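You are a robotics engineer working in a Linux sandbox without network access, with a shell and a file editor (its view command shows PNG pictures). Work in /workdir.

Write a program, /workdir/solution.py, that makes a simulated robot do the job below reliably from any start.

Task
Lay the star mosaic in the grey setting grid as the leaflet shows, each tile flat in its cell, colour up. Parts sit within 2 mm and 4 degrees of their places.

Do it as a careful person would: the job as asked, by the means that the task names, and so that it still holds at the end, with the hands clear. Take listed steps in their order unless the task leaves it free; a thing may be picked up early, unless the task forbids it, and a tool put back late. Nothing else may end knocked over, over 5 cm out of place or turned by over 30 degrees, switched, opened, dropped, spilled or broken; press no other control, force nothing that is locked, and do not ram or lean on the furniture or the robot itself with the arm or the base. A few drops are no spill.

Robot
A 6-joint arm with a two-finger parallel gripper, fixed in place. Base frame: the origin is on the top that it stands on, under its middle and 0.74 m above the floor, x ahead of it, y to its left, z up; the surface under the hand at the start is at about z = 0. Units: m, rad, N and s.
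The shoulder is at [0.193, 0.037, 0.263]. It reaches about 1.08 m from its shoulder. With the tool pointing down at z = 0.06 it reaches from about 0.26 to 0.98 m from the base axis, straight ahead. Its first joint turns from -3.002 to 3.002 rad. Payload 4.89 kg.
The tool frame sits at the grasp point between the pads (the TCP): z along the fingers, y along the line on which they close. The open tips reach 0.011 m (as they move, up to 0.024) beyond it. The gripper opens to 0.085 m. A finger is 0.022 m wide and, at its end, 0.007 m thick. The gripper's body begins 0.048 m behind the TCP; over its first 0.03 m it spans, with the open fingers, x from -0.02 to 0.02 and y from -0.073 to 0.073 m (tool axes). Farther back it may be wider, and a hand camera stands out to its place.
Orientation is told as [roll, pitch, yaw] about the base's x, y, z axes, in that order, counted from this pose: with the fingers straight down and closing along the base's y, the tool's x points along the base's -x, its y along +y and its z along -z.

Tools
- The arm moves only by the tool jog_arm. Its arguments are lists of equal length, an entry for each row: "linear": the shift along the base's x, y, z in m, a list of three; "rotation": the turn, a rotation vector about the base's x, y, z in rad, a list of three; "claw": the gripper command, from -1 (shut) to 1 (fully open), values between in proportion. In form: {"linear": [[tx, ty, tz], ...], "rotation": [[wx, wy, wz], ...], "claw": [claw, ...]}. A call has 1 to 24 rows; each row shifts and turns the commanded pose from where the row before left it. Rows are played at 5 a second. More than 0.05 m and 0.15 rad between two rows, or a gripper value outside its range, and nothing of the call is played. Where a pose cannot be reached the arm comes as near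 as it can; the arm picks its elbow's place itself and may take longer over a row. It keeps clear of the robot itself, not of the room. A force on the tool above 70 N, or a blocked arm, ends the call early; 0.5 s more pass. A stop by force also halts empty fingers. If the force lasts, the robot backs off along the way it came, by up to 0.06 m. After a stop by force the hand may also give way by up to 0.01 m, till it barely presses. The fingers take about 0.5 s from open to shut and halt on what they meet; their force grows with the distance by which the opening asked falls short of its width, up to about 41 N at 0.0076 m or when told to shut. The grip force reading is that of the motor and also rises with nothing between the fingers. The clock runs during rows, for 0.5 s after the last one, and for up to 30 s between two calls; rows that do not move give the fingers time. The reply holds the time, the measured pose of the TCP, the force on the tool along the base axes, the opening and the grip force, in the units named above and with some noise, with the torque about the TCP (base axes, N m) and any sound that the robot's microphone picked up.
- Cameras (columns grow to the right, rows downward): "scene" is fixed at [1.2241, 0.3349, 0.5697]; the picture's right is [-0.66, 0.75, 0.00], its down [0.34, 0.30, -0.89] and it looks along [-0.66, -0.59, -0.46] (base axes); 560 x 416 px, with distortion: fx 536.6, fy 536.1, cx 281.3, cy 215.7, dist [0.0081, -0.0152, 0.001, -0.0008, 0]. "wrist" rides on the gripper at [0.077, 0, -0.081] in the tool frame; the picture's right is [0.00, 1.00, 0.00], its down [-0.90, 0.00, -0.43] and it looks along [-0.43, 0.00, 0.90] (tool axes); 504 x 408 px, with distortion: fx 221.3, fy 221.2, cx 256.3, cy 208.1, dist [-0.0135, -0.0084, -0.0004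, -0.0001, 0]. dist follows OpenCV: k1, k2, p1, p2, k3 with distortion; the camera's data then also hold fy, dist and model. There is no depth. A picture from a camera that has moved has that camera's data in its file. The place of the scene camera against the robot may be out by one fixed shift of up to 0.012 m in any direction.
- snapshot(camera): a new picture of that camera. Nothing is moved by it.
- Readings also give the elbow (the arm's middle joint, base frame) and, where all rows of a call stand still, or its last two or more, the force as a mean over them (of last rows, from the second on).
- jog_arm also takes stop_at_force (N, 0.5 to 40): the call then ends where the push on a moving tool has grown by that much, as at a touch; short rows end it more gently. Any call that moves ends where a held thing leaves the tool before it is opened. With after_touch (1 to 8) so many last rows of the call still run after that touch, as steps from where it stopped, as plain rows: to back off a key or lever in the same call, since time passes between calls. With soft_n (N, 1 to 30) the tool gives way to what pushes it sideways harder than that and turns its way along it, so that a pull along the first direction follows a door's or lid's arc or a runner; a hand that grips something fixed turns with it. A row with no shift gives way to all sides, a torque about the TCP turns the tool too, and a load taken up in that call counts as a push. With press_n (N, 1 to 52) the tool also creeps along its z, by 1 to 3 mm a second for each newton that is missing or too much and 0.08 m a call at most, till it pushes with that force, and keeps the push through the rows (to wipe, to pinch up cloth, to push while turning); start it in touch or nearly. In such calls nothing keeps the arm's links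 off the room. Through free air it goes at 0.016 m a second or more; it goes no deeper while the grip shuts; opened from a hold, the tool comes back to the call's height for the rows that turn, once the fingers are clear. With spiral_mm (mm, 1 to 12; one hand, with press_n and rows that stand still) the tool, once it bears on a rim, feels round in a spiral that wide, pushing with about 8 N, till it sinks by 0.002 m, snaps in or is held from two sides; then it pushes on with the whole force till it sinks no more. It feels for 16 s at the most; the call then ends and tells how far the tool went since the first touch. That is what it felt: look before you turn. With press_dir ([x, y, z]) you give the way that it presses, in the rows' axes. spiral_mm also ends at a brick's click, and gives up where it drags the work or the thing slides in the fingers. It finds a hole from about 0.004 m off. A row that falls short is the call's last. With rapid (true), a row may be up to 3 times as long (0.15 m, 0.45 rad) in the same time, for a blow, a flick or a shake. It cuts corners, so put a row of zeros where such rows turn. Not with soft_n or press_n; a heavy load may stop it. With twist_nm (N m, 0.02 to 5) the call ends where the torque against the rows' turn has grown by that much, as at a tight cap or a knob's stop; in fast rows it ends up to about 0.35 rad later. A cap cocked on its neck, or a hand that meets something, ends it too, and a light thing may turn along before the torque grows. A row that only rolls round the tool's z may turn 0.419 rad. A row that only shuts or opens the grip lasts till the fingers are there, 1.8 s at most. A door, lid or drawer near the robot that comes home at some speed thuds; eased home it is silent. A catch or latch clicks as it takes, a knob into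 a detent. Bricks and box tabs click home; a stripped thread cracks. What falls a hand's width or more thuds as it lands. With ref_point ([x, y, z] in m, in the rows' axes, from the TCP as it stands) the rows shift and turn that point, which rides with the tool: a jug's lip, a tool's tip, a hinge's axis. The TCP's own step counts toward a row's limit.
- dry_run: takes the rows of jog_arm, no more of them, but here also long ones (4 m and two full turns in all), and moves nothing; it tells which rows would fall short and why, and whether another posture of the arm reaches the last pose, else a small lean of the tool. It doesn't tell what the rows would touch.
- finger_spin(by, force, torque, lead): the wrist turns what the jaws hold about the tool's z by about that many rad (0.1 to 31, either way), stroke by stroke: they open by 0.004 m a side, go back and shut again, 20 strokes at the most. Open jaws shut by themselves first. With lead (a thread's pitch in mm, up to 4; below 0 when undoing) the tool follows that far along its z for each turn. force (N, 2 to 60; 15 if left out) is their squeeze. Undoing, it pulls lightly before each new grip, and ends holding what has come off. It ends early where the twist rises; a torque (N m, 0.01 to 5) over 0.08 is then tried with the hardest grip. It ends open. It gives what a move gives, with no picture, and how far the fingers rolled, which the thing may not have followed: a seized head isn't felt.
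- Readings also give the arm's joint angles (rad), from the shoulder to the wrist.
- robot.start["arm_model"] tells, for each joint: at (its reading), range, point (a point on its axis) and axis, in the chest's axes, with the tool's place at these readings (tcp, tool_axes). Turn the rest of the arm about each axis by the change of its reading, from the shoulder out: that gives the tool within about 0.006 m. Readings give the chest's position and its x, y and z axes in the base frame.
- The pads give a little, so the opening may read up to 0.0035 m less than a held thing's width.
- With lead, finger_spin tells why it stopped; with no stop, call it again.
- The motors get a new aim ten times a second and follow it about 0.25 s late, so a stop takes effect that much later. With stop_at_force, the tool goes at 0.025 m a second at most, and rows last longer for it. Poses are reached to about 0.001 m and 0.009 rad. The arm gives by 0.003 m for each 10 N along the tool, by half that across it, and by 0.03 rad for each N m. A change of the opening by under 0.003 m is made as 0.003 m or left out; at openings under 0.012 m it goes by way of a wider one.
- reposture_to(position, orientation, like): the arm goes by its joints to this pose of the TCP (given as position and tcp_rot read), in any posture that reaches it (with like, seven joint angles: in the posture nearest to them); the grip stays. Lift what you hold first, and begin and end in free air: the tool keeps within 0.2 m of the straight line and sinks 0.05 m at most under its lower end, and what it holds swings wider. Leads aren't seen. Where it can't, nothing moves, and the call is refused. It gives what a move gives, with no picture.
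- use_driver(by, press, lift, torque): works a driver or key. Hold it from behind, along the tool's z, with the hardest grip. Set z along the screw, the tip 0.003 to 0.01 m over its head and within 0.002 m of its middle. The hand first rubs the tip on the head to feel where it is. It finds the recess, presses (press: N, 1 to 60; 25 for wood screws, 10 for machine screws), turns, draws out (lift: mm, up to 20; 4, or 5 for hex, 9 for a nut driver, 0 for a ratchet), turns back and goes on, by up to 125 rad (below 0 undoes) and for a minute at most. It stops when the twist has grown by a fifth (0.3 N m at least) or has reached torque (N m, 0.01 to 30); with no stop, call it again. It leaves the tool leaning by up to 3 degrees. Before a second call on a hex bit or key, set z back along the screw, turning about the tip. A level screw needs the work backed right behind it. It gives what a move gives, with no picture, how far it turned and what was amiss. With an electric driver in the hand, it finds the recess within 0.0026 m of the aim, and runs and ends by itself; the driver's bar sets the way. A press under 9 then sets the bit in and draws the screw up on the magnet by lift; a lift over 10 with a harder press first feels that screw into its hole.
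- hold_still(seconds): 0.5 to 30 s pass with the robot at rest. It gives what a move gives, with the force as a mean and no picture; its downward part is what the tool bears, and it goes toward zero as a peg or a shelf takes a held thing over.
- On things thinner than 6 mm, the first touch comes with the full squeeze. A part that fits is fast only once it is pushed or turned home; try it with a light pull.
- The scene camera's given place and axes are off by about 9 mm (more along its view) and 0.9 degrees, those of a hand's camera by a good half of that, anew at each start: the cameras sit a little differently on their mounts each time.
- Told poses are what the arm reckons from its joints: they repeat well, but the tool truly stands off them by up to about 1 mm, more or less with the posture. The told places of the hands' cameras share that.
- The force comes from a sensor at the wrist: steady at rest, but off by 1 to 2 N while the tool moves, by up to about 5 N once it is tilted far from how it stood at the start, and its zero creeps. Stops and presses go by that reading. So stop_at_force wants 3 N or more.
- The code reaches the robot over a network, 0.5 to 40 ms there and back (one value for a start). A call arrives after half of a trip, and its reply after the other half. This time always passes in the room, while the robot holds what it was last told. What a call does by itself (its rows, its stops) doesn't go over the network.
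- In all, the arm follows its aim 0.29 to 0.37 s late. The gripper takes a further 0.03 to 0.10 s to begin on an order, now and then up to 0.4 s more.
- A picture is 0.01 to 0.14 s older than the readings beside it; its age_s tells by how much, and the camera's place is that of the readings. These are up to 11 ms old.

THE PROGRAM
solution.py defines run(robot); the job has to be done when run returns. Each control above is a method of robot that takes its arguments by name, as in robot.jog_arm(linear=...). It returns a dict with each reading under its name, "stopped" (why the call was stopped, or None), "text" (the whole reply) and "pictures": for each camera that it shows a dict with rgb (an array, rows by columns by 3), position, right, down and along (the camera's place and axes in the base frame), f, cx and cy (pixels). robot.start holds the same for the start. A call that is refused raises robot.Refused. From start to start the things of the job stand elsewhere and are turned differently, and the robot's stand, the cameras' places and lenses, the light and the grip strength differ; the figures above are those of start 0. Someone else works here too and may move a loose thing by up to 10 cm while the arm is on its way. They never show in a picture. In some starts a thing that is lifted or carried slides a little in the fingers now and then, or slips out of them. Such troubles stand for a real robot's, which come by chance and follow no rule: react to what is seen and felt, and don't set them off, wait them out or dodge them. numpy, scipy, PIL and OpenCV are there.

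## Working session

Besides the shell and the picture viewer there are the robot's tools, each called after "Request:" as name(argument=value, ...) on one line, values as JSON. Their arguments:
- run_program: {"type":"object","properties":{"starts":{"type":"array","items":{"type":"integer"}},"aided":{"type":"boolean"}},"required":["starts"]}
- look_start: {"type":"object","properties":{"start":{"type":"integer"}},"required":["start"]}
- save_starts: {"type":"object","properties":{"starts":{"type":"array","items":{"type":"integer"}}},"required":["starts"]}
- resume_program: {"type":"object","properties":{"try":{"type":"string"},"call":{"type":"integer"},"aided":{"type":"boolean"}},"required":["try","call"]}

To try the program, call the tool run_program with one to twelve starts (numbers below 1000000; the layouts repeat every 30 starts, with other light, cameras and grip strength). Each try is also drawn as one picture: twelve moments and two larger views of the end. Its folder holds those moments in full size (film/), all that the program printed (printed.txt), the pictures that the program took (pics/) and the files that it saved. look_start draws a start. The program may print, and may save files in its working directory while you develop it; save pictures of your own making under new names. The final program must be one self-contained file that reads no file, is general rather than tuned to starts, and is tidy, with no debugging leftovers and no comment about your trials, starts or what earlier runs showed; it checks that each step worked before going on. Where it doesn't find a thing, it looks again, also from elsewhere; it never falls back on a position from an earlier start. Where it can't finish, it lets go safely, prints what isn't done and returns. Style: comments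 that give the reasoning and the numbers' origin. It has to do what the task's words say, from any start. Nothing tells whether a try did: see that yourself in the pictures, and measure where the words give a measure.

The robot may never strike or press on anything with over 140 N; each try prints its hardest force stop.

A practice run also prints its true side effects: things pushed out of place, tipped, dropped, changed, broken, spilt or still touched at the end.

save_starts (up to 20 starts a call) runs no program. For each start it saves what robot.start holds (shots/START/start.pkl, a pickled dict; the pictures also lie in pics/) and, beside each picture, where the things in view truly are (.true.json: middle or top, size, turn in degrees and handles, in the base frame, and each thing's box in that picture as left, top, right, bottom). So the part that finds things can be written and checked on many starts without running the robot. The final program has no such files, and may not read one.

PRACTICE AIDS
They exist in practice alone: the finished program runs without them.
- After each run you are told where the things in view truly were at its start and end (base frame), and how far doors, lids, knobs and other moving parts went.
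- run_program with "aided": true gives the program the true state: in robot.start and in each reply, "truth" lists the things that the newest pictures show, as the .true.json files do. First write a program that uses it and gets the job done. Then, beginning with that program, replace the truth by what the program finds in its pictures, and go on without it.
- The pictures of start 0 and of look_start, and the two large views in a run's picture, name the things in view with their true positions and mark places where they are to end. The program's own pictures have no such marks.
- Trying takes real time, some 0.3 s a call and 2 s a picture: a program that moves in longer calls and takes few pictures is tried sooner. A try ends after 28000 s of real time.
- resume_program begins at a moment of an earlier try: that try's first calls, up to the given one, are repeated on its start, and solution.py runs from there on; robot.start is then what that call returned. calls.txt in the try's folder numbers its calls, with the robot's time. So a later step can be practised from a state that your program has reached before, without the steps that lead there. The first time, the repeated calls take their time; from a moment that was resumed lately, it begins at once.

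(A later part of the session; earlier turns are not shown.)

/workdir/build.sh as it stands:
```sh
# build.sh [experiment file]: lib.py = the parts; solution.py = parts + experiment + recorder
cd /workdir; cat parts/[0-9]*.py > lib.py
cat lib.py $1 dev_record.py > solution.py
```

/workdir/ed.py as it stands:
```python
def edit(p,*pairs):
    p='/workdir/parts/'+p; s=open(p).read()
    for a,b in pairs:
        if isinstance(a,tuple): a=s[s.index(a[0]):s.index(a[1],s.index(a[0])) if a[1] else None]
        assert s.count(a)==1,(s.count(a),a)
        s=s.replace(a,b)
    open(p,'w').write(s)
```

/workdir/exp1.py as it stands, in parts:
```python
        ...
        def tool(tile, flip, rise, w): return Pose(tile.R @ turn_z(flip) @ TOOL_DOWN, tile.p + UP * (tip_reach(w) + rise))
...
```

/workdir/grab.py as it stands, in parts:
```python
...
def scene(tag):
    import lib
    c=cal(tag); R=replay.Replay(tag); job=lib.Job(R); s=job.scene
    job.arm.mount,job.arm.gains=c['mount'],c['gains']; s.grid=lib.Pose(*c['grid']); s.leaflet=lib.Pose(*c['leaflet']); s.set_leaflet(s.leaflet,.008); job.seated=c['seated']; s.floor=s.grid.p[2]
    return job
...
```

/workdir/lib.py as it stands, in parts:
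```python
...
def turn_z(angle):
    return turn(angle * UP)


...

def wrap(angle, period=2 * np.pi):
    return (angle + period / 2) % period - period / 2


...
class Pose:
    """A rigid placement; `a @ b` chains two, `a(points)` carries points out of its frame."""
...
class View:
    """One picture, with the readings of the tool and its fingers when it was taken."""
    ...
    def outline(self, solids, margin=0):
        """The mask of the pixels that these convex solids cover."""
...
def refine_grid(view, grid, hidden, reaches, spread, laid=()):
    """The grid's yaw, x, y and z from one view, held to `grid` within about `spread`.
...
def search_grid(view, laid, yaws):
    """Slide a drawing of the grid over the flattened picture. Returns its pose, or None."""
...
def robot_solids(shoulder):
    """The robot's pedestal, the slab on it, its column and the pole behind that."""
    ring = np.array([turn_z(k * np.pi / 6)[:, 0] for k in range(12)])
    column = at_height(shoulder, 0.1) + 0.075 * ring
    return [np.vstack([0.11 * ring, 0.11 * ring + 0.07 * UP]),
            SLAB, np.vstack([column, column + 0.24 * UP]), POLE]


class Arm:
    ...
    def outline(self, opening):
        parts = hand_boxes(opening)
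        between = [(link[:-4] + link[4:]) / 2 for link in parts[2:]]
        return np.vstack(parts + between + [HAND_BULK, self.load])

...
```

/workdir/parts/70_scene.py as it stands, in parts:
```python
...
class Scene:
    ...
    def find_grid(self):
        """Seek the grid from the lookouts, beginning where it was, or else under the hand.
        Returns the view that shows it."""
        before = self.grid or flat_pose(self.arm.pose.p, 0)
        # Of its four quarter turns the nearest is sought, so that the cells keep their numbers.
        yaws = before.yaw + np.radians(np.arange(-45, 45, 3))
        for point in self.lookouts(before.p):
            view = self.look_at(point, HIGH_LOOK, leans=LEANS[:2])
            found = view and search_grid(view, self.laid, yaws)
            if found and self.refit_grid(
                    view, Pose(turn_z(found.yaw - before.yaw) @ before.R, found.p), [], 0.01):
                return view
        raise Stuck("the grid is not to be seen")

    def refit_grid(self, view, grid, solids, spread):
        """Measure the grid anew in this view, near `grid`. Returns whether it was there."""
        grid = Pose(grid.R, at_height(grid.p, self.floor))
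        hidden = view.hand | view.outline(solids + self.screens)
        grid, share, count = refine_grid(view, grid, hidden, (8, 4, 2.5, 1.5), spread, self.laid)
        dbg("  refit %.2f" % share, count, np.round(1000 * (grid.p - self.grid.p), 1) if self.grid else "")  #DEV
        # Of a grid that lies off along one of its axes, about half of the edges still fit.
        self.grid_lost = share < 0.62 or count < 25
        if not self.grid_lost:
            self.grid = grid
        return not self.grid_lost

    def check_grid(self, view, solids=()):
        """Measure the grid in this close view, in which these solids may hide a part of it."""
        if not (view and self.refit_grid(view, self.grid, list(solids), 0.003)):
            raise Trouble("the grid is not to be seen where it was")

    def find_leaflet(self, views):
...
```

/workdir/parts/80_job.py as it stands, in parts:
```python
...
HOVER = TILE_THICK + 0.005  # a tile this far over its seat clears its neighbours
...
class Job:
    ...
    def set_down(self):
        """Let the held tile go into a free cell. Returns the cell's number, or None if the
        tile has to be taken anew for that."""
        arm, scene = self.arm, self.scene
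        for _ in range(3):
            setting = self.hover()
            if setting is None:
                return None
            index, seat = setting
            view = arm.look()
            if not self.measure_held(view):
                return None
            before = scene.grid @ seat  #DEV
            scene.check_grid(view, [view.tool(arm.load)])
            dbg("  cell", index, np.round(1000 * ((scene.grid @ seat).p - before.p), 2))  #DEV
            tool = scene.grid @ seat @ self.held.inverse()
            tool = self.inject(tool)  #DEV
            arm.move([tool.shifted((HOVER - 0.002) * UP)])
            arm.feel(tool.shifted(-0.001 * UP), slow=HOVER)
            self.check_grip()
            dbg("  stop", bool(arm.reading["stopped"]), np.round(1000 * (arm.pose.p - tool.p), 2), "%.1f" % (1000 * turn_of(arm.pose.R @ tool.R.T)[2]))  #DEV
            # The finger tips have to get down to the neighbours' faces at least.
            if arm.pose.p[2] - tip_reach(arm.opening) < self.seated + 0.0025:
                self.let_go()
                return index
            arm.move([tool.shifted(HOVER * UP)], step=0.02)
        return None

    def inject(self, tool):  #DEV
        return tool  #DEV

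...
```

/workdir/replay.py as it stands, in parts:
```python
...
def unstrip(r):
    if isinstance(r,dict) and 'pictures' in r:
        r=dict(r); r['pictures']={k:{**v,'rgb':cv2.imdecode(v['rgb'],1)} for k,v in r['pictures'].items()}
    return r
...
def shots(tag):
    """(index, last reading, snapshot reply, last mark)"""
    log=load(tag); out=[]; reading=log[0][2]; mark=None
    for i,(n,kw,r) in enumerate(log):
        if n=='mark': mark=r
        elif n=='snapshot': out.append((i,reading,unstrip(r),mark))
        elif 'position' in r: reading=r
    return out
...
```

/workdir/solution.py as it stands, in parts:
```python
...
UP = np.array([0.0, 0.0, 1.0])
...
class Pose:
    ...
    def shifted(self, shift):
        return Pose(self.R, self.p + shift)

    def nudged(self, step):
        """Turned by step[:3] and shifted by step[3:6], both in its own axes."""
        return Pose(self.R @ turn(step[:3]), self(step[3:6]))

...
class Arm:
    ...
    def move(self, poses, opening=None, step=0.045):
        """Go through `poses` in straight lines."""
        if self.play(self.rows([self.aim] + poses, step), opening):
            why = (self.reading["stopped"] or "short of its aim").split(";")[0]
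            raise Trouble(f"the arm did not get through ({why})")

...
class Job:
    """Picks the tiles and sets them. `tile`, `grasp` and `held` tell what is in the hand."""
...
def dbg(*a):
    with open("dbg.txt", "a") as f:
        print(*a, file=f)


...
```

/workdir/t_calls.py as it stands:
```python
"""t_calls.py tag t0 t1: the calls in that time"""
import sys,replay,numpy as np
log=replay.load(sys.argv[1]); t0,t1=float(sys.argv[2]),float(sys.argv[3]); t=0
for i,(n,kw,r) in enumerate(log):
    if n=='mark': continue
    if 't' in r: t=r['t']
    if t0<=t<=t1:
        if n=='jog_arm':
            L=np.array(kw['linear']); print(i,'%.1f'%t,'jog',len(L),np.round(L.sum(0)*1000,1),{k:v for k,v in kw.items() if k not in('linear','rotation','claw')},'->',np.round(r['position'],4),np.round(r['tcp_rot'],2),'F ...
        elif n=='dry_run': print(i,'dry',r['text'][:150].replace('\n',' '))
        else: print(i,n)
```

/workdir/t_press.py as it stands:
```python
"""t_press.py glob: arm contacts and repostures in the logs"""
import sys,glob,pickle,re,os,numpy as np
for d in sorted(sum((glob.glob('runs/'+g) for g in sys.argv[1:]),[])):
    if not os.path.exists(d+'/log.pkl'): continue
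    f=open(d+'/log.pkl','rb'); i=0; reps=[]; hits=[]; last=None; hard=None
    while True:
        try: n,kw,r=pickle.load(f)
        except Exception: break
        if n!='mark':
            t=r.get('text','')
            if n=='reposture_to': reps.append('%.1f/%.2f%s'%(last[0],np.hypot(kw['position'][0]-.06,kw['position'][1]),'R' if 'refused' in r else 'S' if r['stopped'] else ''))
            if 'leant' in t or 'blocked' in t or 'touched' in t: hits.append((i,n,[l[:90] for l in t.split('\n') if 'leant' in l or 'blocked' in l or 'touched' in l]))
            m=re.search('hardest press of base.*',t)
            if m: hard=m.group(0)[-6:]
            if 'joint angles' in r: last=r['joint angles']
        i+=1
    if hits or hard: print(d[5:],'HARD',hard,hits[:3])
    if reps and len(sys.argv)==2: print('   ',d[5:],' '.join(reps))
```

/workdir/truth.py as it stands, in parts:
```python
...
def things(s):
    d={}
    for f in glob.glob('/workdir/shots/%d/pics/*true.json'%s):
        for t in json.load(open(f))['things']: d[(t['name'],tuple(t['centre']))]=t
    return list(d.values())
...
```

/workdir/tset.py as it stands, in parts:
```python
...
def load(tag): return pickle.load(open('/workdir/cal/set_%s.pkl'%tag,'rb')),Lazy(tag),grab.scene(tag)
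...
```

```bash
cd /workdir; cat > /tmp/e.py <<'E'
import sys; sys.path.insert(0,'/workdir')
from ed import edit
edit('10_geometry.py',("""def wrap(angle, period=2 * np.pi):
    return (angle + period / 2) % period - period / 2
""","""def wrap(angle):
    return (angle + np.pi) % (2 * np.pi) - np.pi
"""))
E
python /tmp/e.py; sh build.sh; cat > t_m.py <<'E'
import sys,glob,replay,lib,numpy as np
from lib import *
for f in sorted(glob.glob('runs/03[137]_*/log.pkl'))+sorted(glob.glob('runs/029_*/log.pkl')):
    tag=f.split('/')[1]; out=[]; n=0
    for i,reading,r,mark in replay.shots(tag+'/../'+tag)[:2] if 0 else []: pass
    log=[e for e in replay.load(tag) if e[0]!='mark'][:16]; reading=log[0][2]
    for name,kw,r in log[1:]:
        if name=='snapshot' and n<2:
            n+=1; view=View(replay.unstrip(r)['pictures']['wrist'],reading,np.zeros(6))
            g=search_grid(view,[],np.radians(np.arange(-45,45,3)))
            if g is None: out.append('none'); continue
            scr=robot_solids(np.array([.06,0,.263]))[:3]
            g,s,c=refine_grid(view,g,view.hand|view.outline(scr),(8,4,2.5,1.5),0.01); out.append('%.2f %d'%(s,c))
        elif 'position' in r: reading=r
    print(tag,out,flush=True)
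E
OMP_NUM_THREADS=1 timeout 500 python t_m.py
```

```text
031_start14 ['none', '0.77 527']
031_start241 ['0.93 640', '0.93 641']
031_start242 ['none', 'none']
031_start244 ['0.83 407', '0.76 523']
031_start245 ['0.99 680', '0.99 682']
031_start246 ['0.98 671', '0.99 678']
031_start247 ['0.98 401', '0.96 661']
031_start248 ['0.94 649', '0.97 668']
031_start249 ['0.97 608', '0.89 612']
031_start251 ['0.98 677', '0.98 673']
031_start252 ['0.99 667', '0.99 682']
031_start3 ['0.87 396', '0.84 578']
033_start250 ['0.98 673', '0.97 664']
033_start253 ['0.94 645', '0.86 590']
033_start255 ['0.99 379', '0.97 669']
033_start256 ['0.83 612', '0.86 594']
033_start257 ['0.99 614', '0.98 627']
033_start259 ['0.96 660', '0.99 684']
033_start260 ['0.96 708', '0.97 716']
033_start264 ['0.98 674', '0.98 722']
033_start266 ['0.77 411', '0.74 505']
033_start267 ['0.98 668', '0.94 646']
033_start269 ['0.92 632', '0.96 659']
033_start3 ['0.86 390', '0.84 576']
037_start243 ['0.90 589', '0.81 557']
037_start272 ['none', 'none']
037_start279 ['0.97 610', '0.97 664']
029_start210 ['1.00 639', '1.00 709']
029_start216 ['0.99 563', '0.99 658']
029_start220 ['0.98 680', '1.00 706']
029_start223 ['0.99 504', '0.98 647']
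029_start225 ['0.78 448', '0.76 501']
029_start226 ['1.00 733', '0.99 730']
029_start228 ['0.98 721', '0.99 683']
029_start230 ['0.97 716', '0.99 732']
029_start233 ['1.00 721', '0.99 718']
029_start235 ['1.00 688', '0.99 719']
029_start237 ['none', 'none']
029_start238 ['0.98 627', '0.97 702']
```

```bash
cd /workdir; cat > /tmp/e.py <<'E'
import sys; sys.path.insert(0,'/workdir')
from ed import edit
edit('70_scene.py',
("""            if found and self.refit_grid(
                    view, Pose(turn_z(found.yaw - before.yaw) @ before.R, found.p), [], 0.01):
                return view
""","""            found = found and Pose(turn_z(found.yaw - before.yaw) @ before.R, found.p)
            if found and self.refit_grid(view, found, [], spread=0.01, least=0.5):
                return view
"""),
('''    def refit_grid(self, view, grid, solids, spread):
        """Measure the grid anew in this view, near `grid`. Returns whether it was there."""
''','''    def refit_grid(self, view, grid, solids, spread, least):
        """Measure the grid anew in this view, within about `spread` of `grid`. Returns whether
        it was there, which takes that the share `least` of its edges fit."""
'''),
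("""        # Of a grid that lies off along one of its axes, about half of the edges still fit.
        self.grid_lost = share < 0.62 or count < 25
""","""        self.grid_lost = share < least or count < 25
"""),
('''        """Measure the grid in this close view, in which these solids may hide a part of it."""
        if not (view and self.refit_grid(view, self.grid, list(solids), 0.003)):
''','''        """Measure the grid in this close view, in which these solids may hide a part of it.
        If it has been pushed along one of its axes, about half of its edges still fit."""
        if not (view and self.refit_grid(view, self.grid, list(solids), spread=0.003, least=0.62)):
'''))
E
python /tmp/e.py; sh build.sh; ls shots | tr '\n' ' '; ls shots/1 shots/1/pics 2>/dev/null; python - <<'E'
import json,glob,numpy as np
seen={}
for d in glob.glob('/workdir/shots/*'):
    s=int(d.split('/')[-1]); things={}
    for f in glob.glob(d+'/**/*.true.json',recursive=True):
        j=json.load(open(f)); j=j if isinstance(j,list) else j.get('things',j)
        for t in j:
            if 'tile' in t['name'] or 'bar' in t['name']: things[tuple(t.get('middle',t.get('top')))]=t['name']
    if len(things)>len(seen.get(s%30,{})): seen[s%30]=things
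rng=np.random.default_rng(0); tot=0
for k in sorted(seen):
    P=np.array(list(seen[k]))[:,:2]-[.06,0]; r=np.linalg.norm(P,axis=1)
    a=rng.uniform(0,7,4000); D=rng.uniform(.04,.1,4000)[:,None]*np.c_[np.cos(a),np.sin(a)]
    p=(np.linalg.norm(P[:,None]+D,axis=2)>1.08).mean(1).sum()/21; tot+=p
    print(k,len(r),np.round(np.sort(r)[-3:],3),'%.4f'%p)
print(tot/len(seen))
E
```

```text
0 1 10 11 12 13 14 15 16 17 18 19 2 20 21 22 23 24 25 26 27 28 29 3 4 5 6 7 8 9 shots/1:
pics
start.pkl

shots/1/pics:
000_scene.json
000_scene.png
000_scene.true.json
000_wrist.json
000_wrist.png
000_wrist.true.jsonTraceback (most recent call last):
  File "<stdin>", line 8, in <module>
TypeError: 'NoneType' object is not iterable
```

```bash
cd /workdir; head -c 500 shots/1/pics/000_scene.true.json; echo; python - <<'E'
import json,glob,numpy as np
seen={}
for d in glob.glob('/workdir/shots/*'):
    s=int(d.split('/')[-1]); things={}
    for f in glob.glob(d+'/**/*.true.json',recursive=True):
        j=json.load(open(f)); j=j if isinstance(j,list) else (j or {}).get('things') or []
        for t in j:
            n=t.get('name',''); m=t.get('middle',t.get('top'))
            if m and ('tile' in n or 'bar' in n): things[tuple(m)]=n
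    if len(things)>len(seen.get(s%30,{})): seen[s%30]=things
rng=np.random.default_rng(0); tot=0
for k in sorted(seen):
    P=np.array(list(seen[k]))[:,:2]-[.06,0]; r=np.linalg.norm(P,axis=1)
    a=rng.uniform(0,7,4000); D=rng.uniform(.04,.1,4000)[:,None]*np.c_[np.cos(a),np.sin(a)]
    p=(np.linalg.norm(P[:,None]+D,axis=2)>1.08).mean(1).sum()/21; tot+=p
    print(k,len(r),np.round(np.sort(r)[-3:],3),'%.4f'%p)
print(tot/max(1,len(seen)))
E
```

```text
{"time_s": 0.0, "things": [{"name": "mosaic setting grid", "centre": [0.511, -0.14, 0.014], "size": [0.24, 0.24, 0.029], "yaw": -92.0, "tilt": 0, "foot_top_z": [0.0, 0.029], "box": [249, 194, 423, 296]}, {"name": "diamond tile", "centre": [0.698, -0.341, 0.017], "size": [0.032, 0.072, 0.016], "yaw": -1.0, "tilt": 0, "foot_top_z": [0.009, 0.025], "box": [184, 224, 208, 245]}, {"name": "diamond tile", "centre": [0.758, -0.38, 0.017], "size": [0.032, 0.072, 0.016], "yaw": 177.0, "tilt": 0, "foot_to
0.0
```

```bash
cd /workdir; python - <<'E'
import json,glob,numpy as np
seen={}
for d in glob.glob('/workdir/shots/*'):
    s=int(d.split('/')[-1]); things={}
    for f in glob.glob(d+'/**/*.true.json',recursive=True):
        j=json.load(open(f)); j=j if isinstance(j,list) else (j or {}).get('things') or []
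        for t in j:
            n=t.get('name',''); m=t.get('centre')
            if m and ('tile' in n or 'bar' in n): things[tuple(m)]=n
    seen[s%30]=things
rng=np.random.default_rng(0); tot=0
for k in sorted(seen):
    P=np.array(list(seen[k]))[:,:2]-[.06,0]; r=np.linalg.norm(P,axis=1)
    a=rng.uniform(0,7,4000); D=rng.uniform(.04,.1,4000)[:,None]*np.c_[np.cos(a),np.sin(a)]
    p=(np.linalg.norm(P[:,None]+D,axis=2)>1.08).mean(1).sum()/21; tot+=p
    print(k,len(r),np.round(np.sort(r)[-3:],3),'%.4f'%p,end=' | ')
print(tot/max(1,len(seen)))
E
```

```text
0 15 [0.906 0.931 0.941] 0.0000 | 1 15 [0.879 0.923 0.94 ] 0.0000 | 2 15 [0.534 0.55  0.595] 0.0000 | 3 15 [0.905 0.93  0.933] 0.0000 | 4 15 [0.844 0.889 0.957] 0.0000 | 5 15 [0.869 0.924 0.957] 0.0000 | 6 15 [0.871 0.953 1.   ] 0.0021 | 7 15 [0.923 0.923 0.955] 0.0000 | 8 15 [0.867 0.868 0.99 ] 0.0009 | 9 15 [0.538 0.572 0.574] 0.0000 | 10 15 [0.915 0.926 0.955] 0.0000 | 11 15 [0.903 0.929 0.992] 0.0010 | 12 15 [0.521 0.542 0.665] 0.0000 | 13 15 [0.901 0.97  0.999] 0.0019 | 14 15 [0.935 0.949 0.989] 0.0005 | 15 15 [0.901 0.901 0.955] 0.0000 | 16 15 [0.843 0.884 0.928] 0.0000 | 17 15 [0.475 0.494 0.534] 0.0000 | 18 15 [0.875 0.916 0.962] 0.0000 | 19 15 [0.817 0.818 0.91 ] 0.0000 | 20 15 [0.834 0.839 0.921] 0.0000 | 21 15 [0.955 0.983 1.023] 0.0085 | 22 15 [0.545 0.636 0.693] 0.0000 | 23 15 [0.907 0.919 0.967] 0.0000 | 24 15 [0.827 0.837 0.893] 0.0000 | 25 15 [0.921 0.963 1.004] 0.0031 | 26 15 [0.563 0.592 0.699] 0.0000 | 27 15 [0.818 0.884 0.926] 0.0000 | 28 15 [0.818 0.865 0.913] 0.0000 | 29 15 [0.635 0.691 0.774] 0.0000 | 0.0006003968253968253
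```

```bash
cd /workdir; cat > exp12.py <<'E'


_hover, _done = Job.hover, set()


def _spoilt(self):
    n = len(self.scene.laid)
    if n in (6, 17, 19) and n not in _done:
        _done.add(n)
        shift = {6: (0.02, 0, 0), 17: (0.0, 0.009, 0), 19: (0.04, -0.03, 0)}[n]
        self.scene.grid = self.scene.grid.nudged(np.r_[0, 0, 0.0 if n == 17 else 0.1, shift])
        dbg("SPOILT", n)
    return _hover(self)


Job.hover = _spoilt
E
sh build.sh exp12.py; python -c "import ast;ast.parse(open('solution.py').read())"
```

```text
(no output)
```

Request:
run_program(starts=[279,272])

```text
start 279: the program ran to its end; ended at 1365 s after 779 calls; force stops 0; side effects: none; picture: runs/038_start279/film.png
truly, at the start (base frame, m): mosaic setting grid middle [0.358, 0.081, 0.014], turned -46.0 degrees; diamond tile middle [0.269, 0.261, 0.017], turned -43.0 degrees; diamond tile middle [0.32, 0.401, 0.017], turned 133.0 degrees; diamond tile middle [0.179, 0.351, 0.017], turned -44.0 degrees; diamond tile middle [0.214, 0.516, 0.017], turned 72.0 degrees; diamond tile middle [0.344, 0.335, 0.017], turned -43.0 degrees; diamond tile middle [0.224, 0.306, 0.017], turned -48.0 degrees; diamond tile middle [0.253, 0.426, 0.017], turned -44.0 degrees; diamond tile middle [0.135, 0.418, 0.017], turned -93.0 degrees; triangle tile middle [0.118, 0.192, 0.014], turned -52.0 degrees; triangle tile middle [0.093, 0.254, 0.017], turned 105.0 degrees; triangle tile middle [-0.001, 0.295, 0.008], turned -124.0 degrees; triangle tile middle [0.031, 0.368, 0.012], turned 121.0 degrees; square tile middle [0.62, -0.118, 0.017], turned 98.0 degrees; square tile middle [0.6, -0.195, 0.017], turned 123.0 degrees; square tile middle [0.425, -0.135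, 0.013], turned -179.0 degrees
truly, at the end (base frame, m): mosaic setting grid middle [0.358, 0.081, 0.014], turned -46.0 degrees; diamond tile middle [0.341, 0.043, 0.032], turned -23.0 degrees; diamond tile middle [0.319, 0.099, 0.032], turned 66.0 degrees; diamond tile middle [0.375, 0.12, 0.032], turned -24.0 degrees; diamond tile middle [0.398, 0.064, 0.032], turned 66.0 degrees; diamond tile middle [0.374, 0.041, 0.032], turned -159.0 degrees; diamond tile middle [0.319, 0.066, 0.032], turned -69.0 degrees; diamond tile middle [0.398, 0.096, 0.032], turned -69.0 degrees; diamond tile middle [0.343, 0.122, 0.032], turned -159.0 degrees; triangle tile middle [0.401, 0.035, 0.032], turned -46.0 degrees; triangle tile middle [0.403, 0.124, 0.032], turned 44.0 degrees; triangle tile middle [0.315, 0.126, 0.032], turned 134.0 degrees; triangle tile middle [0.313, 0.037, 0.032], turned -136.0 degrees; square tile middle [0.36, 0.16, 0.032], turned 134.0 degrees; square tile middle [0.356, 0.003, 0.032], turned 135.0 degrees; square tile middle [0.436, 0.079, 0.032], turned -136.0 degrees
Trying again, as the grid is not to be seen where it was
Trying again, as the arm did not get through (stopped in row 24: the held thing left the tool)
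Trying again, as the arm did not get through (stopped in row 5: the held thing left the tool)
Trying again, as the grid is not to be seen where it was
Trying again, as the arm did not get through (stopped in row 6: the held thing left the tool)
Trying again, as the arm did not get through (short of its aim)
Trying again, as the grid is not to be seen where it was
Trying again, as the arm did not get through (stopped in row 7: the held thing left the tool)
The mosaic is laid.

start 272: the program ran to its end; ended at 1315 s after 788 calls; force stops 0; side effects: none; picture: runs/038_start272/film.png
truly, at the start (base frame, m): mosaic setting grid middle [0.373, 0.089, 0.014], turned -48.0 degrees; diamond tile middle [0.269, 0.261, 0.017], turned -43.0 degrees; diamond tile middle [0.298, 0.38, 0.017], turned -48.0 degrees; diamond tile middle [0.179, 0.351, 0.017], turned -44.0 degrees; diamond tile middle [0.247, 0.517, 0.015], turned -64.0 degrees; diamond tile middle [0.11, 0.419, 0.017], turned -15.0 degrees; diamond tile middle [0.224, 0.306, 0.017], turned -48.0 degrees; diamond tile middle [0.253, 0.426, 0.017], turned -44.0 degrees; diamond tile middle [0.169, 0.477, 0.017], turned -160.0 degrees; triangle tile middle [0.151, 0.137, 0.008], turned 39.0 degrees; triangle tile middle [0.114, 0.283, 0.017], turned 152.0 degrees; triangle tile middle [0.068, 0.214, 0.008], turned 53.0 degrees; triangle tile middle [0.034, 0.354, 0.017], turned -154.0 degrees; square tile middle [0.612, -0.223, 0.017], turned -43.0 degrees; square tile middle [0.564, -0.176, 0.017], turned -48.0 degrees; square tile middle [0.517, -0.128, 0.017], turned -44.0 degrees
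truly, at the end (base frame, m): mosaic setting grid middle [0.373, 0.089, 0.014], turned -48.0 degrees; diamond tile middle [0.392, 0.127, 0.032], turned -26.0 degrees; diamond tile middle [0.355, 0.05, 0.032], turned -26.0 degrees; diamond tile middle [0.335, 0.107, 0.032], turned -116.0 degrees; diamond tile middle [0.412, 0.071, 0.032], turned -115.0 degrees; diamond tile middle [0.334, 0.075, 0.032], turned -71.0 degrees; diamond tile middle [0.414, 0.103, 0.032], turned -70.0 degrees; diamond tile middle [0.387, 0.049, 0.032], turned 20.0 degrees; diamond tile middle [0.359, 0.13, 0.032], turned -161.0 degrees; triangle tile middle [0.42, 0.13, 0.032], turned 42.0 degrees; triangle tile middle [0.332, 0.136, 0.032], turned 132.0 degrees; triangle tile middle [0.416, 0.042, 0.032], turned -48.0 degrees; triangle tile middle [0.327, 0.048, 0.032], turned -138.0 degrees; square tile middle [0.452, 0.084, 0.032], turned -48.0 degrees; square tile middle [0.378, 0.167, 0.032], turned -48.0 degrees; square tile middle [0.295, 0.094, 0.032], turned -48.0 degrees
Trying again, as nothing is to be felt where a face should be
Trying again, as the grid is not to be seen where it was
Trying again, as the grid is not to be seen where it was
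Trying again, as the grid is not to be seen where it was
The mosaic is laid.
```

```bash
cd /workdir; for s in 279 272; do echo == $s; grep -A9 SPOILT runs/038_start$s/dbg.txt | cut -c1-110; done; grep -B8 -A8 "short of" runs/038_start279/dbg.txt | cut -c1-220; timeout 200 python t_press.py '03[78]*' | cut -c1-200 | tail -30
```

```text
== 279
SPOILT 6
  held 0.74 [ 0.52  0.39 -0.01] 2.3 loose 0.85 [-2.9  0.2  2. ] [0.  2.5 0. ]
  refit 0.43 122 [-0.6 -0.4  0.5]
TROUBLE the grid is not to be seen where it was
  park [0.499 0.193 0.016] True 4.9 tilt 0 face 0 
  refit 0.91 430 [-13.8   9.9   0.3]
yellow diamond at [0.499 0.193 0.021] t=327 f0 1.00
   try 1.00 0.94 1 tilt 0 low 3.7
  felt -3.1 top 16.6 fit 0.88
  grip up 1 cost 0.00 0.0296 34.5 [ 0.2 -0.2  0.3] tilt 0
--
SPOILT 17
  held 0.91 [-0.04  0.6  -0.02] 8.5 loose 0.91 [-0.  0. -0.] [-0.   0.1 -0. ]
  refit 0.40 61 [0.4 0.1 5.9]
TROUBLE the grid is not to be seen where it was
  park [0.464 0.211 0.016] True 0.8 tilt 0 face 0 
  refit 0.97 350 [-5.2 -9.2 -0.1]
green bar at [0.465 0.212 0.017] t=925 f0 1.00
   try 1.00 0.87 1 tilt 0 low 0.0
  felt 0.4 top 16.4 fit 0.84
  grip up 1 cost 0.00 0.018 30.2 [0.3 0.  0.4] tilt 0
--
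SPOILT 19
  held 0.92 [ 0.35 -0.52  0.03] 9.6 loose 0.94 [0.  0.  0.1] [ 0.  -0.1 -0. ]
  refit 0.00 0 [ 0.   0.  -0.7]
TROUBLE the grid is not to be seen where it was
  park [ 0.392 -0.217  0.016] True 0.6 tilt 0 face 0 
  refit 1.00 220 [-7.5 45.2 -1.5]
green bar at [ 0.392 -0.217  0.017] t=1225 f0 1.00
   try 1.00 0.90 1 tilt 0 low -0.7
  felt 0.9 top 16.1 fit 0.83
  grip up -1 cost 0.00 0.018 29.7 [-0.2 -0.1  0.2] tilt 0
== 272
SPOILT 6
  held 0.91 [ 0.13  0.52 -0.  ] 1.9 loose 0.92 [-0.3  0.   0.4] [-0.  -0.5  0.1]
  refit 0.64 204 [-0.2  1.1  0. ]
  cell 1 [-1.81  5.06 -0.  ]
  stop True [ 0.31  0.22 15.74] 4.0
  held 0.86 [-0.11  0.04 -0.01] -1.2 loose 0.86 [ 0.  -0.  -0.1] [ 0.   0.3 -0.1]
  refit 0.66 220 [0.2 0.1 0.1]
  cell 1 [0.19 0.08 0.12]
  stop True [-0.77 -0.31 15.61] -5.9
  held 0.88 [ 0.14  0.1  -0.01] 2.6 loose 0.88 [-0.1  0.   0.2] [-0.  -0.2  0. ]
--
SPOILT 17
  held 0.83 [-0.14  0.2   0.05] 1.1 loose 0.85 [ 0.  0. -0.] [-0.  -0.1  0. ]
  refit 0.40 71 [-0.4  2.  -0.6]
TROUBLE the grid is not to be seen where it was
  park [ 0.366 -0.205  0.016] True -0.9 tilt 0 face 0 
  refit 0.99 357 [ 5.8 -6.1 -0.2]
green bar at [ 0.366 -0.205  0.015] t=1045 f0 1.00
   try 0.99 0.93 1 tilt 0 low -1.0
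  felt 0.4 top 15.4 fit 0.91
  grip up 1 cost 0.00 0.018 25.0 [-0.3 -0.7  0.4] tilt 0
--
SPOILT 19
  held 0.77 [ 0.52 -0.21  0.07] 4.9 loose 0.80 [-0.1  0.  -0.4] [-0.   0.2  0. ]
  refit 0.00 0 [ 0.  0. -1.]
TROUBLE the grid is not to be seen where it was
  park [ 0.422 -0.256  0.016] True -0.4 tilt 0 face 0 
  refit 1.00 259 [-50.6  -4.3  -0.6]
green bar at [ 0.422 -0.256  0.016] t=1272 f0 1.00
   try 1.00 0.93 1 tilt 0 low -0.1
  felt -0.3 top 15.5 fit 0.92
  grip up -1 cost 0.00 0.018 24.5 [-0.1  0.  -0.1] tilt 0
  felt 0.4 top 16.4 fit 0.84
  grip up 1 cost 0.00 0.018 30.2 [0.3 0.  0.4] tilt 0
TROUBLE the arm did not get through (stopped in row 6: the held thing left the tool)
green bar at [0.415 0.147 0.044] t=954 f0 1.00
   follow 0.89 1 tilt 24
   follow 0.88 2 tilt 23
  refit 0.97 259 [1.2 2.1 0.3]
  push [-6.1 -3.3  0. ] -0.2 deg level 2.0
TROUBLE the arm did not get through (short of its aim)
green bar at [0.418 0.15  0.044] t=984 f1 1.00
   follow 0.28 1 tilt 24
   score 0.46
   body 0.69 n1 tilt 73 low 4 | settled 0.68 n1 0.44
   follow 0.06 1 tilt 78
   score 0.59
   body 0.56 n2 tilt 90 low 23 | settled 0.72 n1 0.25
   follow 0.73 1 tilt 86
    037_start243 -0.9/0.44 -0.9/0.44
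    037_start272 -0.6/0.36 -0.6/0.36 -0.6/0.36 -0.6/0.36 -0.6/0.36 -0.6/0.36 -1.4/0.36 -0.6/0.36 -1.4/0.36
    037_start279 -0.6/0.36 -0.6/0.36 -0.8/0.36 -1.2/0.36 -0.6/0.36 -0.8/0.36 -0.8/0.36
    038_start272 -0.6/0.36 -0.6/0.36 -0.6/0.36 -0.6/0.36 -0.6/0.36 -0.6/0.36 -1.4/0.36 -0.6/0.36 -1.4/0.36 -1.4/0.36 -0.8/0.36
    038_start279 -0.6/0.36 -0.6/0.36 -0.8/0.36 -0.6/0.36 -0.6/0.36 -0.6/0.36 -0.6/0.36 -1.2/0.36 -0.6/0.36 -0.6/0.36 -0.6/0.36 -1.4/0.36 -0.6/0.36 -1.6/0.36 -1.8/0.36R -1.7/0.44
```

```bash
cd /workdir; grep -A42 "SPOILT 6" runs/038_start272/dbg.txt | cut -c1-110 | tail -34; grep -A45 "short of" runs/038_start279/dbg.txt | cut -c1-140 | tail -38;  python t_calls.py 038_start279 953 986 | cut -c1-260
```

```text
  held 0.88 [ 0.14  0.1  -0.01] 2.6 loose 0.88 [-0.1  0.   0.2] [-0.  -0.2  0. ]
  refit 0.64 218 [-0.2 -0.2 -0.1]
  cell 1 [-0.23 -0.19 -0.12]
  stop True [ 0.71  0.19 15.72] 5.5
  park [ 0.363 -0.197  0.016] True -0.6 tilt 0 face 0 
yellow diamond at [ 0.362 -0.196  0.015] t=413 f0 1.00
   try 1.00 0.95 1 tilt 0 low 2.7
  felt -3.3 top 15.3 fit 0.90
  grip up 1 cost 0.00 0.0296 27.2 [ 0.1  0.6 -0.6] tilt 0
  held 0.87 [ 0.13 -0.34  0.  ] 2.1 loose 0.87 [-0.1  0.   0.2] [-0.  -0.4  0.1]
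  refit 0.66 217 [ 0.4  0.2 -0.1]
  cell 1 [ 0.39  0.18 -0.13]
  stop True [-0.62 -0.12 15.77] 2.1
  held 0.88 [-0.02 -0.06  0.  ] 1.1 loose 0.89 [0. 0. 0.] [-0.  -0.1  0. ]
  refit 0.65 214 [-0.2 -0.1  0.2]
  cell 1 [-0.22 -0.11  0.23]
  stop True [ 0.68 -0.07 15.55] -5.6
  held 0.88 [-0.01  0.   -0.  ] 1.3 loose 0.88 [-0.1  0.   0.2] [-0.  -0.2  0.1]
  refit 0.66 226 [-0.2  0.1 -0. ]
  cell 1 [-0.15  0.12 -0.05]
  stop True [-0.38  0.22 15.29] 6.6
  park [ 0.363 -0.271  0.016] True -1.0 tilt 0 face 0 
yellow diamond at [ 0.363 -0.271  0.015] t=456 f0 1.00
   try 1.00 0.96 1 tilt 0 low 2.8
  felt -3.6 top 15.2 fit 0.87
  grip up 1 cost 0.00 0.0296 26.9 [ 0.   0.2 -0.4] tilt 0
  held 0.84 [0.47 0.57 0.03] 2.5 loose 0.86 [ 0.1  0.1 -0.1] [-0.  -1.   0.1]
  refit 0.38 124 [ 0.4 -0.4  0.1]
TROUBLE the grid is not to be seen where it was
  park [ 0.388 -0.171  0.016] True -0.8 tilt 0 face 0 
  refit 0.94 481 [-16.1 -14.1   0.2]
yellow diamond at [ 0.387 -0.171  0.015] t=495 f0 1.00
   try 1.00 0.96 1 tilt 0 low 2.1
  felt -2.6 top 15.5 fit 0.93
   follow 0.73 1 tilt 86
   score 0.49
   body 0.50 n2 tilt 90 low 23 | settled 0.68 n1 0.19
  refit 0.96 234 [ 0.5  1.1 -0.3]
  take out 0.016 18.8 [1.5 2.2 5.7]
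  taken 0.016 41.2 [ 0.6  1.6 -2.1]
  park [ 0.387 -0.215  0.018] True -3.5 tilt 50 face 40 R
green bar at [ 0.384 -0.226  0.012] t=1031 f0 1.00
   try 1.00 0.89 1 tilt 0 low 0.3
  felt 0.2 top 16.5 fit 0.88
  grip up 1 cost 0.00 0.018 33.2 [-0.3 -0.5 -0. ] tilt 0
  held 0.68 [-0.24  0.12 -0.02] 2.1 loose 0.70 [-0.1  0.1 -0.2] [-0.   0.2 -0. ]
  refit 0.86 151 [-0.  -0.   0.5]
  cell 1 [-0.1  -0.    0.48]
  stop True [-0.06 -0.1   9.8 ] -0.0
  SEAT -0.4 
green bar at [0.583 0.017 0.019] t=1064 f0 0.79
   try 0.97 0.91 1 tilt 0 low 8.5
  felt 0.6 top 25.1 fit 0.87
  grip up -1 cost 0.00 0.018 35.4 [ 0.2 -0.2 -0. ] tilt 0
  held 0.87 [-0.07 -0.52 -0.02] 7.6 loose 0.86 [-0.  -0.   0.1] [-0. -0. -0.]
  refit 0.82 124 [-0.6  1.7  0.4]
  cell 2 [-0.51  1.81  0.4 ]
  stop True [ 0.27 -0.19  9.31] 1.4
  SEAT -0.5 
green bar at [ 0.724 -0.045  0.022] t=1102 f0 0.38
   try 1.00 0.91 1 tilt 0 low 9.0
   follow 0.89 2 tilt 0
  grip  1 cost 1.00 0.018 31.8 [-0.2  0.3 -0.5] tilt 0
  park [0.51  0.182 0.016] True -0.3 tilt 0 face 0 
green bar at [0.51  0.182 0.016] t=1150 f0 1.00
   try 1.00 0.82 1 tilt 0 low 0.4
  felt -0.2 top 16.1 fit 0.81
  grip up -1 cost 0.00 0.018 33.3 [-0.3  0.4  0.3] tilt 0
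SPOILT 19
  held 0.92 [ 0.35 -0.52  0.03] 9.6 loose 0.94 [0.  0.  0.1] [ 0.  -0.1 -0. ]
  refit 0.00 0 [ 0.   0.  -0.7]
TROUBLE the grid is not to be seen where it was
561 953.9 jog 4 [ 0.   0.1 10.4] {} -> [0.415  0.1476 0.087 ] [0.   0.01 2.35] F [0.9, 1.0, -0.4] w 0.016 None
562 dry every row is in reach
563 955.7 jog 4 [-19.5  19.6  71.1] {} -> [0.3956 0.1668 0.1579] [0.   0.   2.35] F [1.2, 0.6, -0.9] w 0.0852 None
564 snapshot
565 dry every row is in reach
566 961.3 jog 24 [ 15.6 -30.2   0.8] {} -> [0.4114 0.1367 0.1582] [ 0.    0.   -0.35] F [0.9, 1.0, -0.4] w 0.0852 None
567 964.4 jog 12 [  6.3 -14.3   0.4] {} -> [0.4178 0.1224 0.1592] [-0.    0.   -1.58] F [0.7, 1.3, -0.5] w 0.0852 None
568 snapshot
569 dry every row is in reach
570 970.1 jog 24 [  1.5  18.2 -33.7] {} -> [0.4198 0.141  0.1249] [0.   0.   1.04] F [1.2, 0.6, -0.2] w 0.008 None
571 973.3 jog 13 [ -1.3   9.3 -16.9] {} -> [0.4182 0.15   0.1087] [ 0.   -0.    2.35] F [1.3, 0.9, 0.4] w 0.008 None
572 976.6 jog 11 [  0.    0.  -47.5] {'stop_at_force': 4} -> [0.4182 0.1504 0.0669] [ 0.   -0.    2.35] F [1.2, 0.4, 0.6] w 0.008 stopped in row 9: the force on the tool changed by as much as was asked; the commanded pose now lies
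573 979.9 jog 13 [-7.  -3.8  0. ] {'press_n': 8} -> [0.4149 0.1482 0.0672] [-0.02  0.    2.35] F [8.5, 7.3, 9.5] w 0.0092 None
574 981.1 jog 3 [1.1 0.9 6.7] {} -> [0.412  0.1472 0.0701] [-0.   -0.    2.35] F [1.4, 0.9, -0.3] w 0.008 None
575 982.4 jog 2 [0. 0. 0.] {} -> [0.4119 0.1472 0.0701] [-0.   -0.    2.35] F [1.4, 1.0, -0.3] w 0.014 None
576 983.8 jog 4 [ 0.  -0.1 16.3] {} -> [0.412  0.1468 0.0864] [-0.   -0.    2.35] F [0.5, 0.5, -1.0] w 0.014 None
577 dry every row is in reach
578 985.7 jog 4 [-13.5  22.5  70.9] {} -> [0.3983 0.1699 0.1573] [ 0.   -0.    2.35] F [1.5, 0.7, -1.2] w 0.0848 None
579 snapshot
580 dry every row is in reach
```

```bash
cd /workdir; cat > /tmp/e.py <<'E'
import sys; sys.path.insert(0,'/workdir')
from ed import edit
edit('80_job.py',
("""            arm.move([tool.shifted(HOVER * UP)], step=0.02)
        return None
""","""            arm.move([tool.shifted(HOVER * UP)], step=0.02)
        # From close by, one rib can be taken for the next, so the grid is sought anew from above.
        scene.grid_lost = True
        return None
"""))
E
python /tmp/e.py; sh final.sh; python /tmp/unused.py | grep -v shadows; awk 'length>100' solution.py; grep -c 'dbg\|#DEV' solution.py; wc -l solution.py; cp -r parts parts_039; cp solution.py solution_039.py; diff solution_034.py solution.py | grep '^>' | cut -c1-104
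```

```text
unused top ['run']
unused attrs set()
0
2467 solution.py
> def wrap(angle):
>     return (angle + np.pi) % (2 * np.pi) - np.pi
> RIB_EDGE, PLATE_EDGE, WOOD_EDGE, TILE_EDGE = 0, 1, 2, 3
> # For each sort of edge, a mix of red, green and blue that rises outward, in shadow and in glare
> # alike: the floor is lighter than a rib, wood less blue than the plate, the table less yellow
> # than the wood, and beyond a tile's face its own colour is lacking.
> EDGE_COLOURS = np.array([(1 / 3,) * 3, (0.5, 0, -1), (0, -1, 0.5)] + [
>     (-1 / 3,) * 3 if kind.tint is None else -kind.tint / 8 for kind in KINDS])
> def edges_with(laid):
>     """The grid's edges and those of the tiles that are laid in it and hide its ribs."""
>     groups = [GRID_EDGES]
>     for kind, index in laid:
>         rim, outward = kind.cells[index](kind.rim[1::3]), kind.outward[1::3] @ kind.cells[index].R.T
>         groups.append((rim, rim, outward, np.full(len(rim), TILE_EDGE + KINDS.index(kind))))
>     return map(np.concatenate, zip(*groups))
> 
> 
> def grid_matches(view, grid, hidden, reach, laid=()):
>     feet, crests, outwards, sorts = edges_with(laid)
>     covered = view.outline([(grid @ kind.cells[index])(kind.solid) for kind, index in laid], 3)
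>     # Edges other than those of ribs are sharp only where their side walls face away.
>     sought = (view.shows(pixels, hidden) & (view.shows(pixels, covered) | (sorts >= TILE_EDGE))
>               & (unit(sight)[:, 2] > 0.45)
>     rising = (view.profiles(view.rgb, pixels, normals, steps)
>               * EDGE_COLOURS[sorts.astype(int), None]).sum(2)
>     # A neighbour of the opposite colour must not pass for a tile's edge.
>     on_tile = sorts[:, None] >= TILE_EDGE
>     rising = np.where(on_tile, np.minimum(rising, 0), rising)
>     # A tile has a pixel of play in its cell, so its misfits count half.
>     matches = points, pixels + place[:, None] * normals, normals / (1 + on_tile)
>     return [part[found] for part in matches], len(points)
> def refine_grid(view, grid, hidden, reaches, spread, laid=()):
>         matches, sought = grid_matches(view, grid, hidden, reach, laid)
>         self.grid_lost = False
>         before = self.grid or flat_pose(self.arm.pose.p, 0)
>         # Of its four quarter turns the nearest is sought, so that the cells keep their numbers.
>         yaws = before.yaw + np.radians(np.arange(-45, 45, 3))
>         for point in self.lookouts(before.p):
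>             found = view and search_grid(view, self.laid, yaws)
>             found = found and Pose(turn_z(found.yaw - before.yaw) @ before.R, found.p)
>             if found and self.refit_grid(view, found, [], spread=0.01, least=0.5):
>     def refit_grid(self, view, grid, solids, spread, least):
>         """Measure the grid anew in this view, within about `spread` of `grid`. Returns whether
>         it was there, which takes that the share `least` of its edges fit."""
>         hidden = view.hand | view.outline(solids + self.screens)
>         grid, share, count = refine_grid(view, grid, hidden, (8, 4, 2.5, 1.5), spread, self.laid)
>         self.grid_lost = share < least or count < 25
>         if not self.grid_lost:
>             self.grid = grid
>         return not self.grid_lost
>         """Measure the grid in this close view, in which these solids may hide a part of it.
>         If it has been pushed along one of its axes, about half of its edges still fit."""
>         if not (view and self.refit_grid(view, self.grid, list(solids), spread=0.003, least=0.62)):
>             raise Trouble("the grid is not to be seen where it was")
>         scene.check_grid(arm.look())
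>         scene.check_grid(arm.look())
>             scene.check_grid(view, [view.tool(arm.load)])
>         # From close by, one rib can be taken for the next, so the grid is sought anew from above.
>         scene.grid_lost = True
>         scene.check_grid(view, [tile.solid])
>         scene.check_grid(view, [tile.solid])
>         scene.check_grid(view)
>                 if self.scene.grid_lost:
>                     self.scene.find_grid()
```

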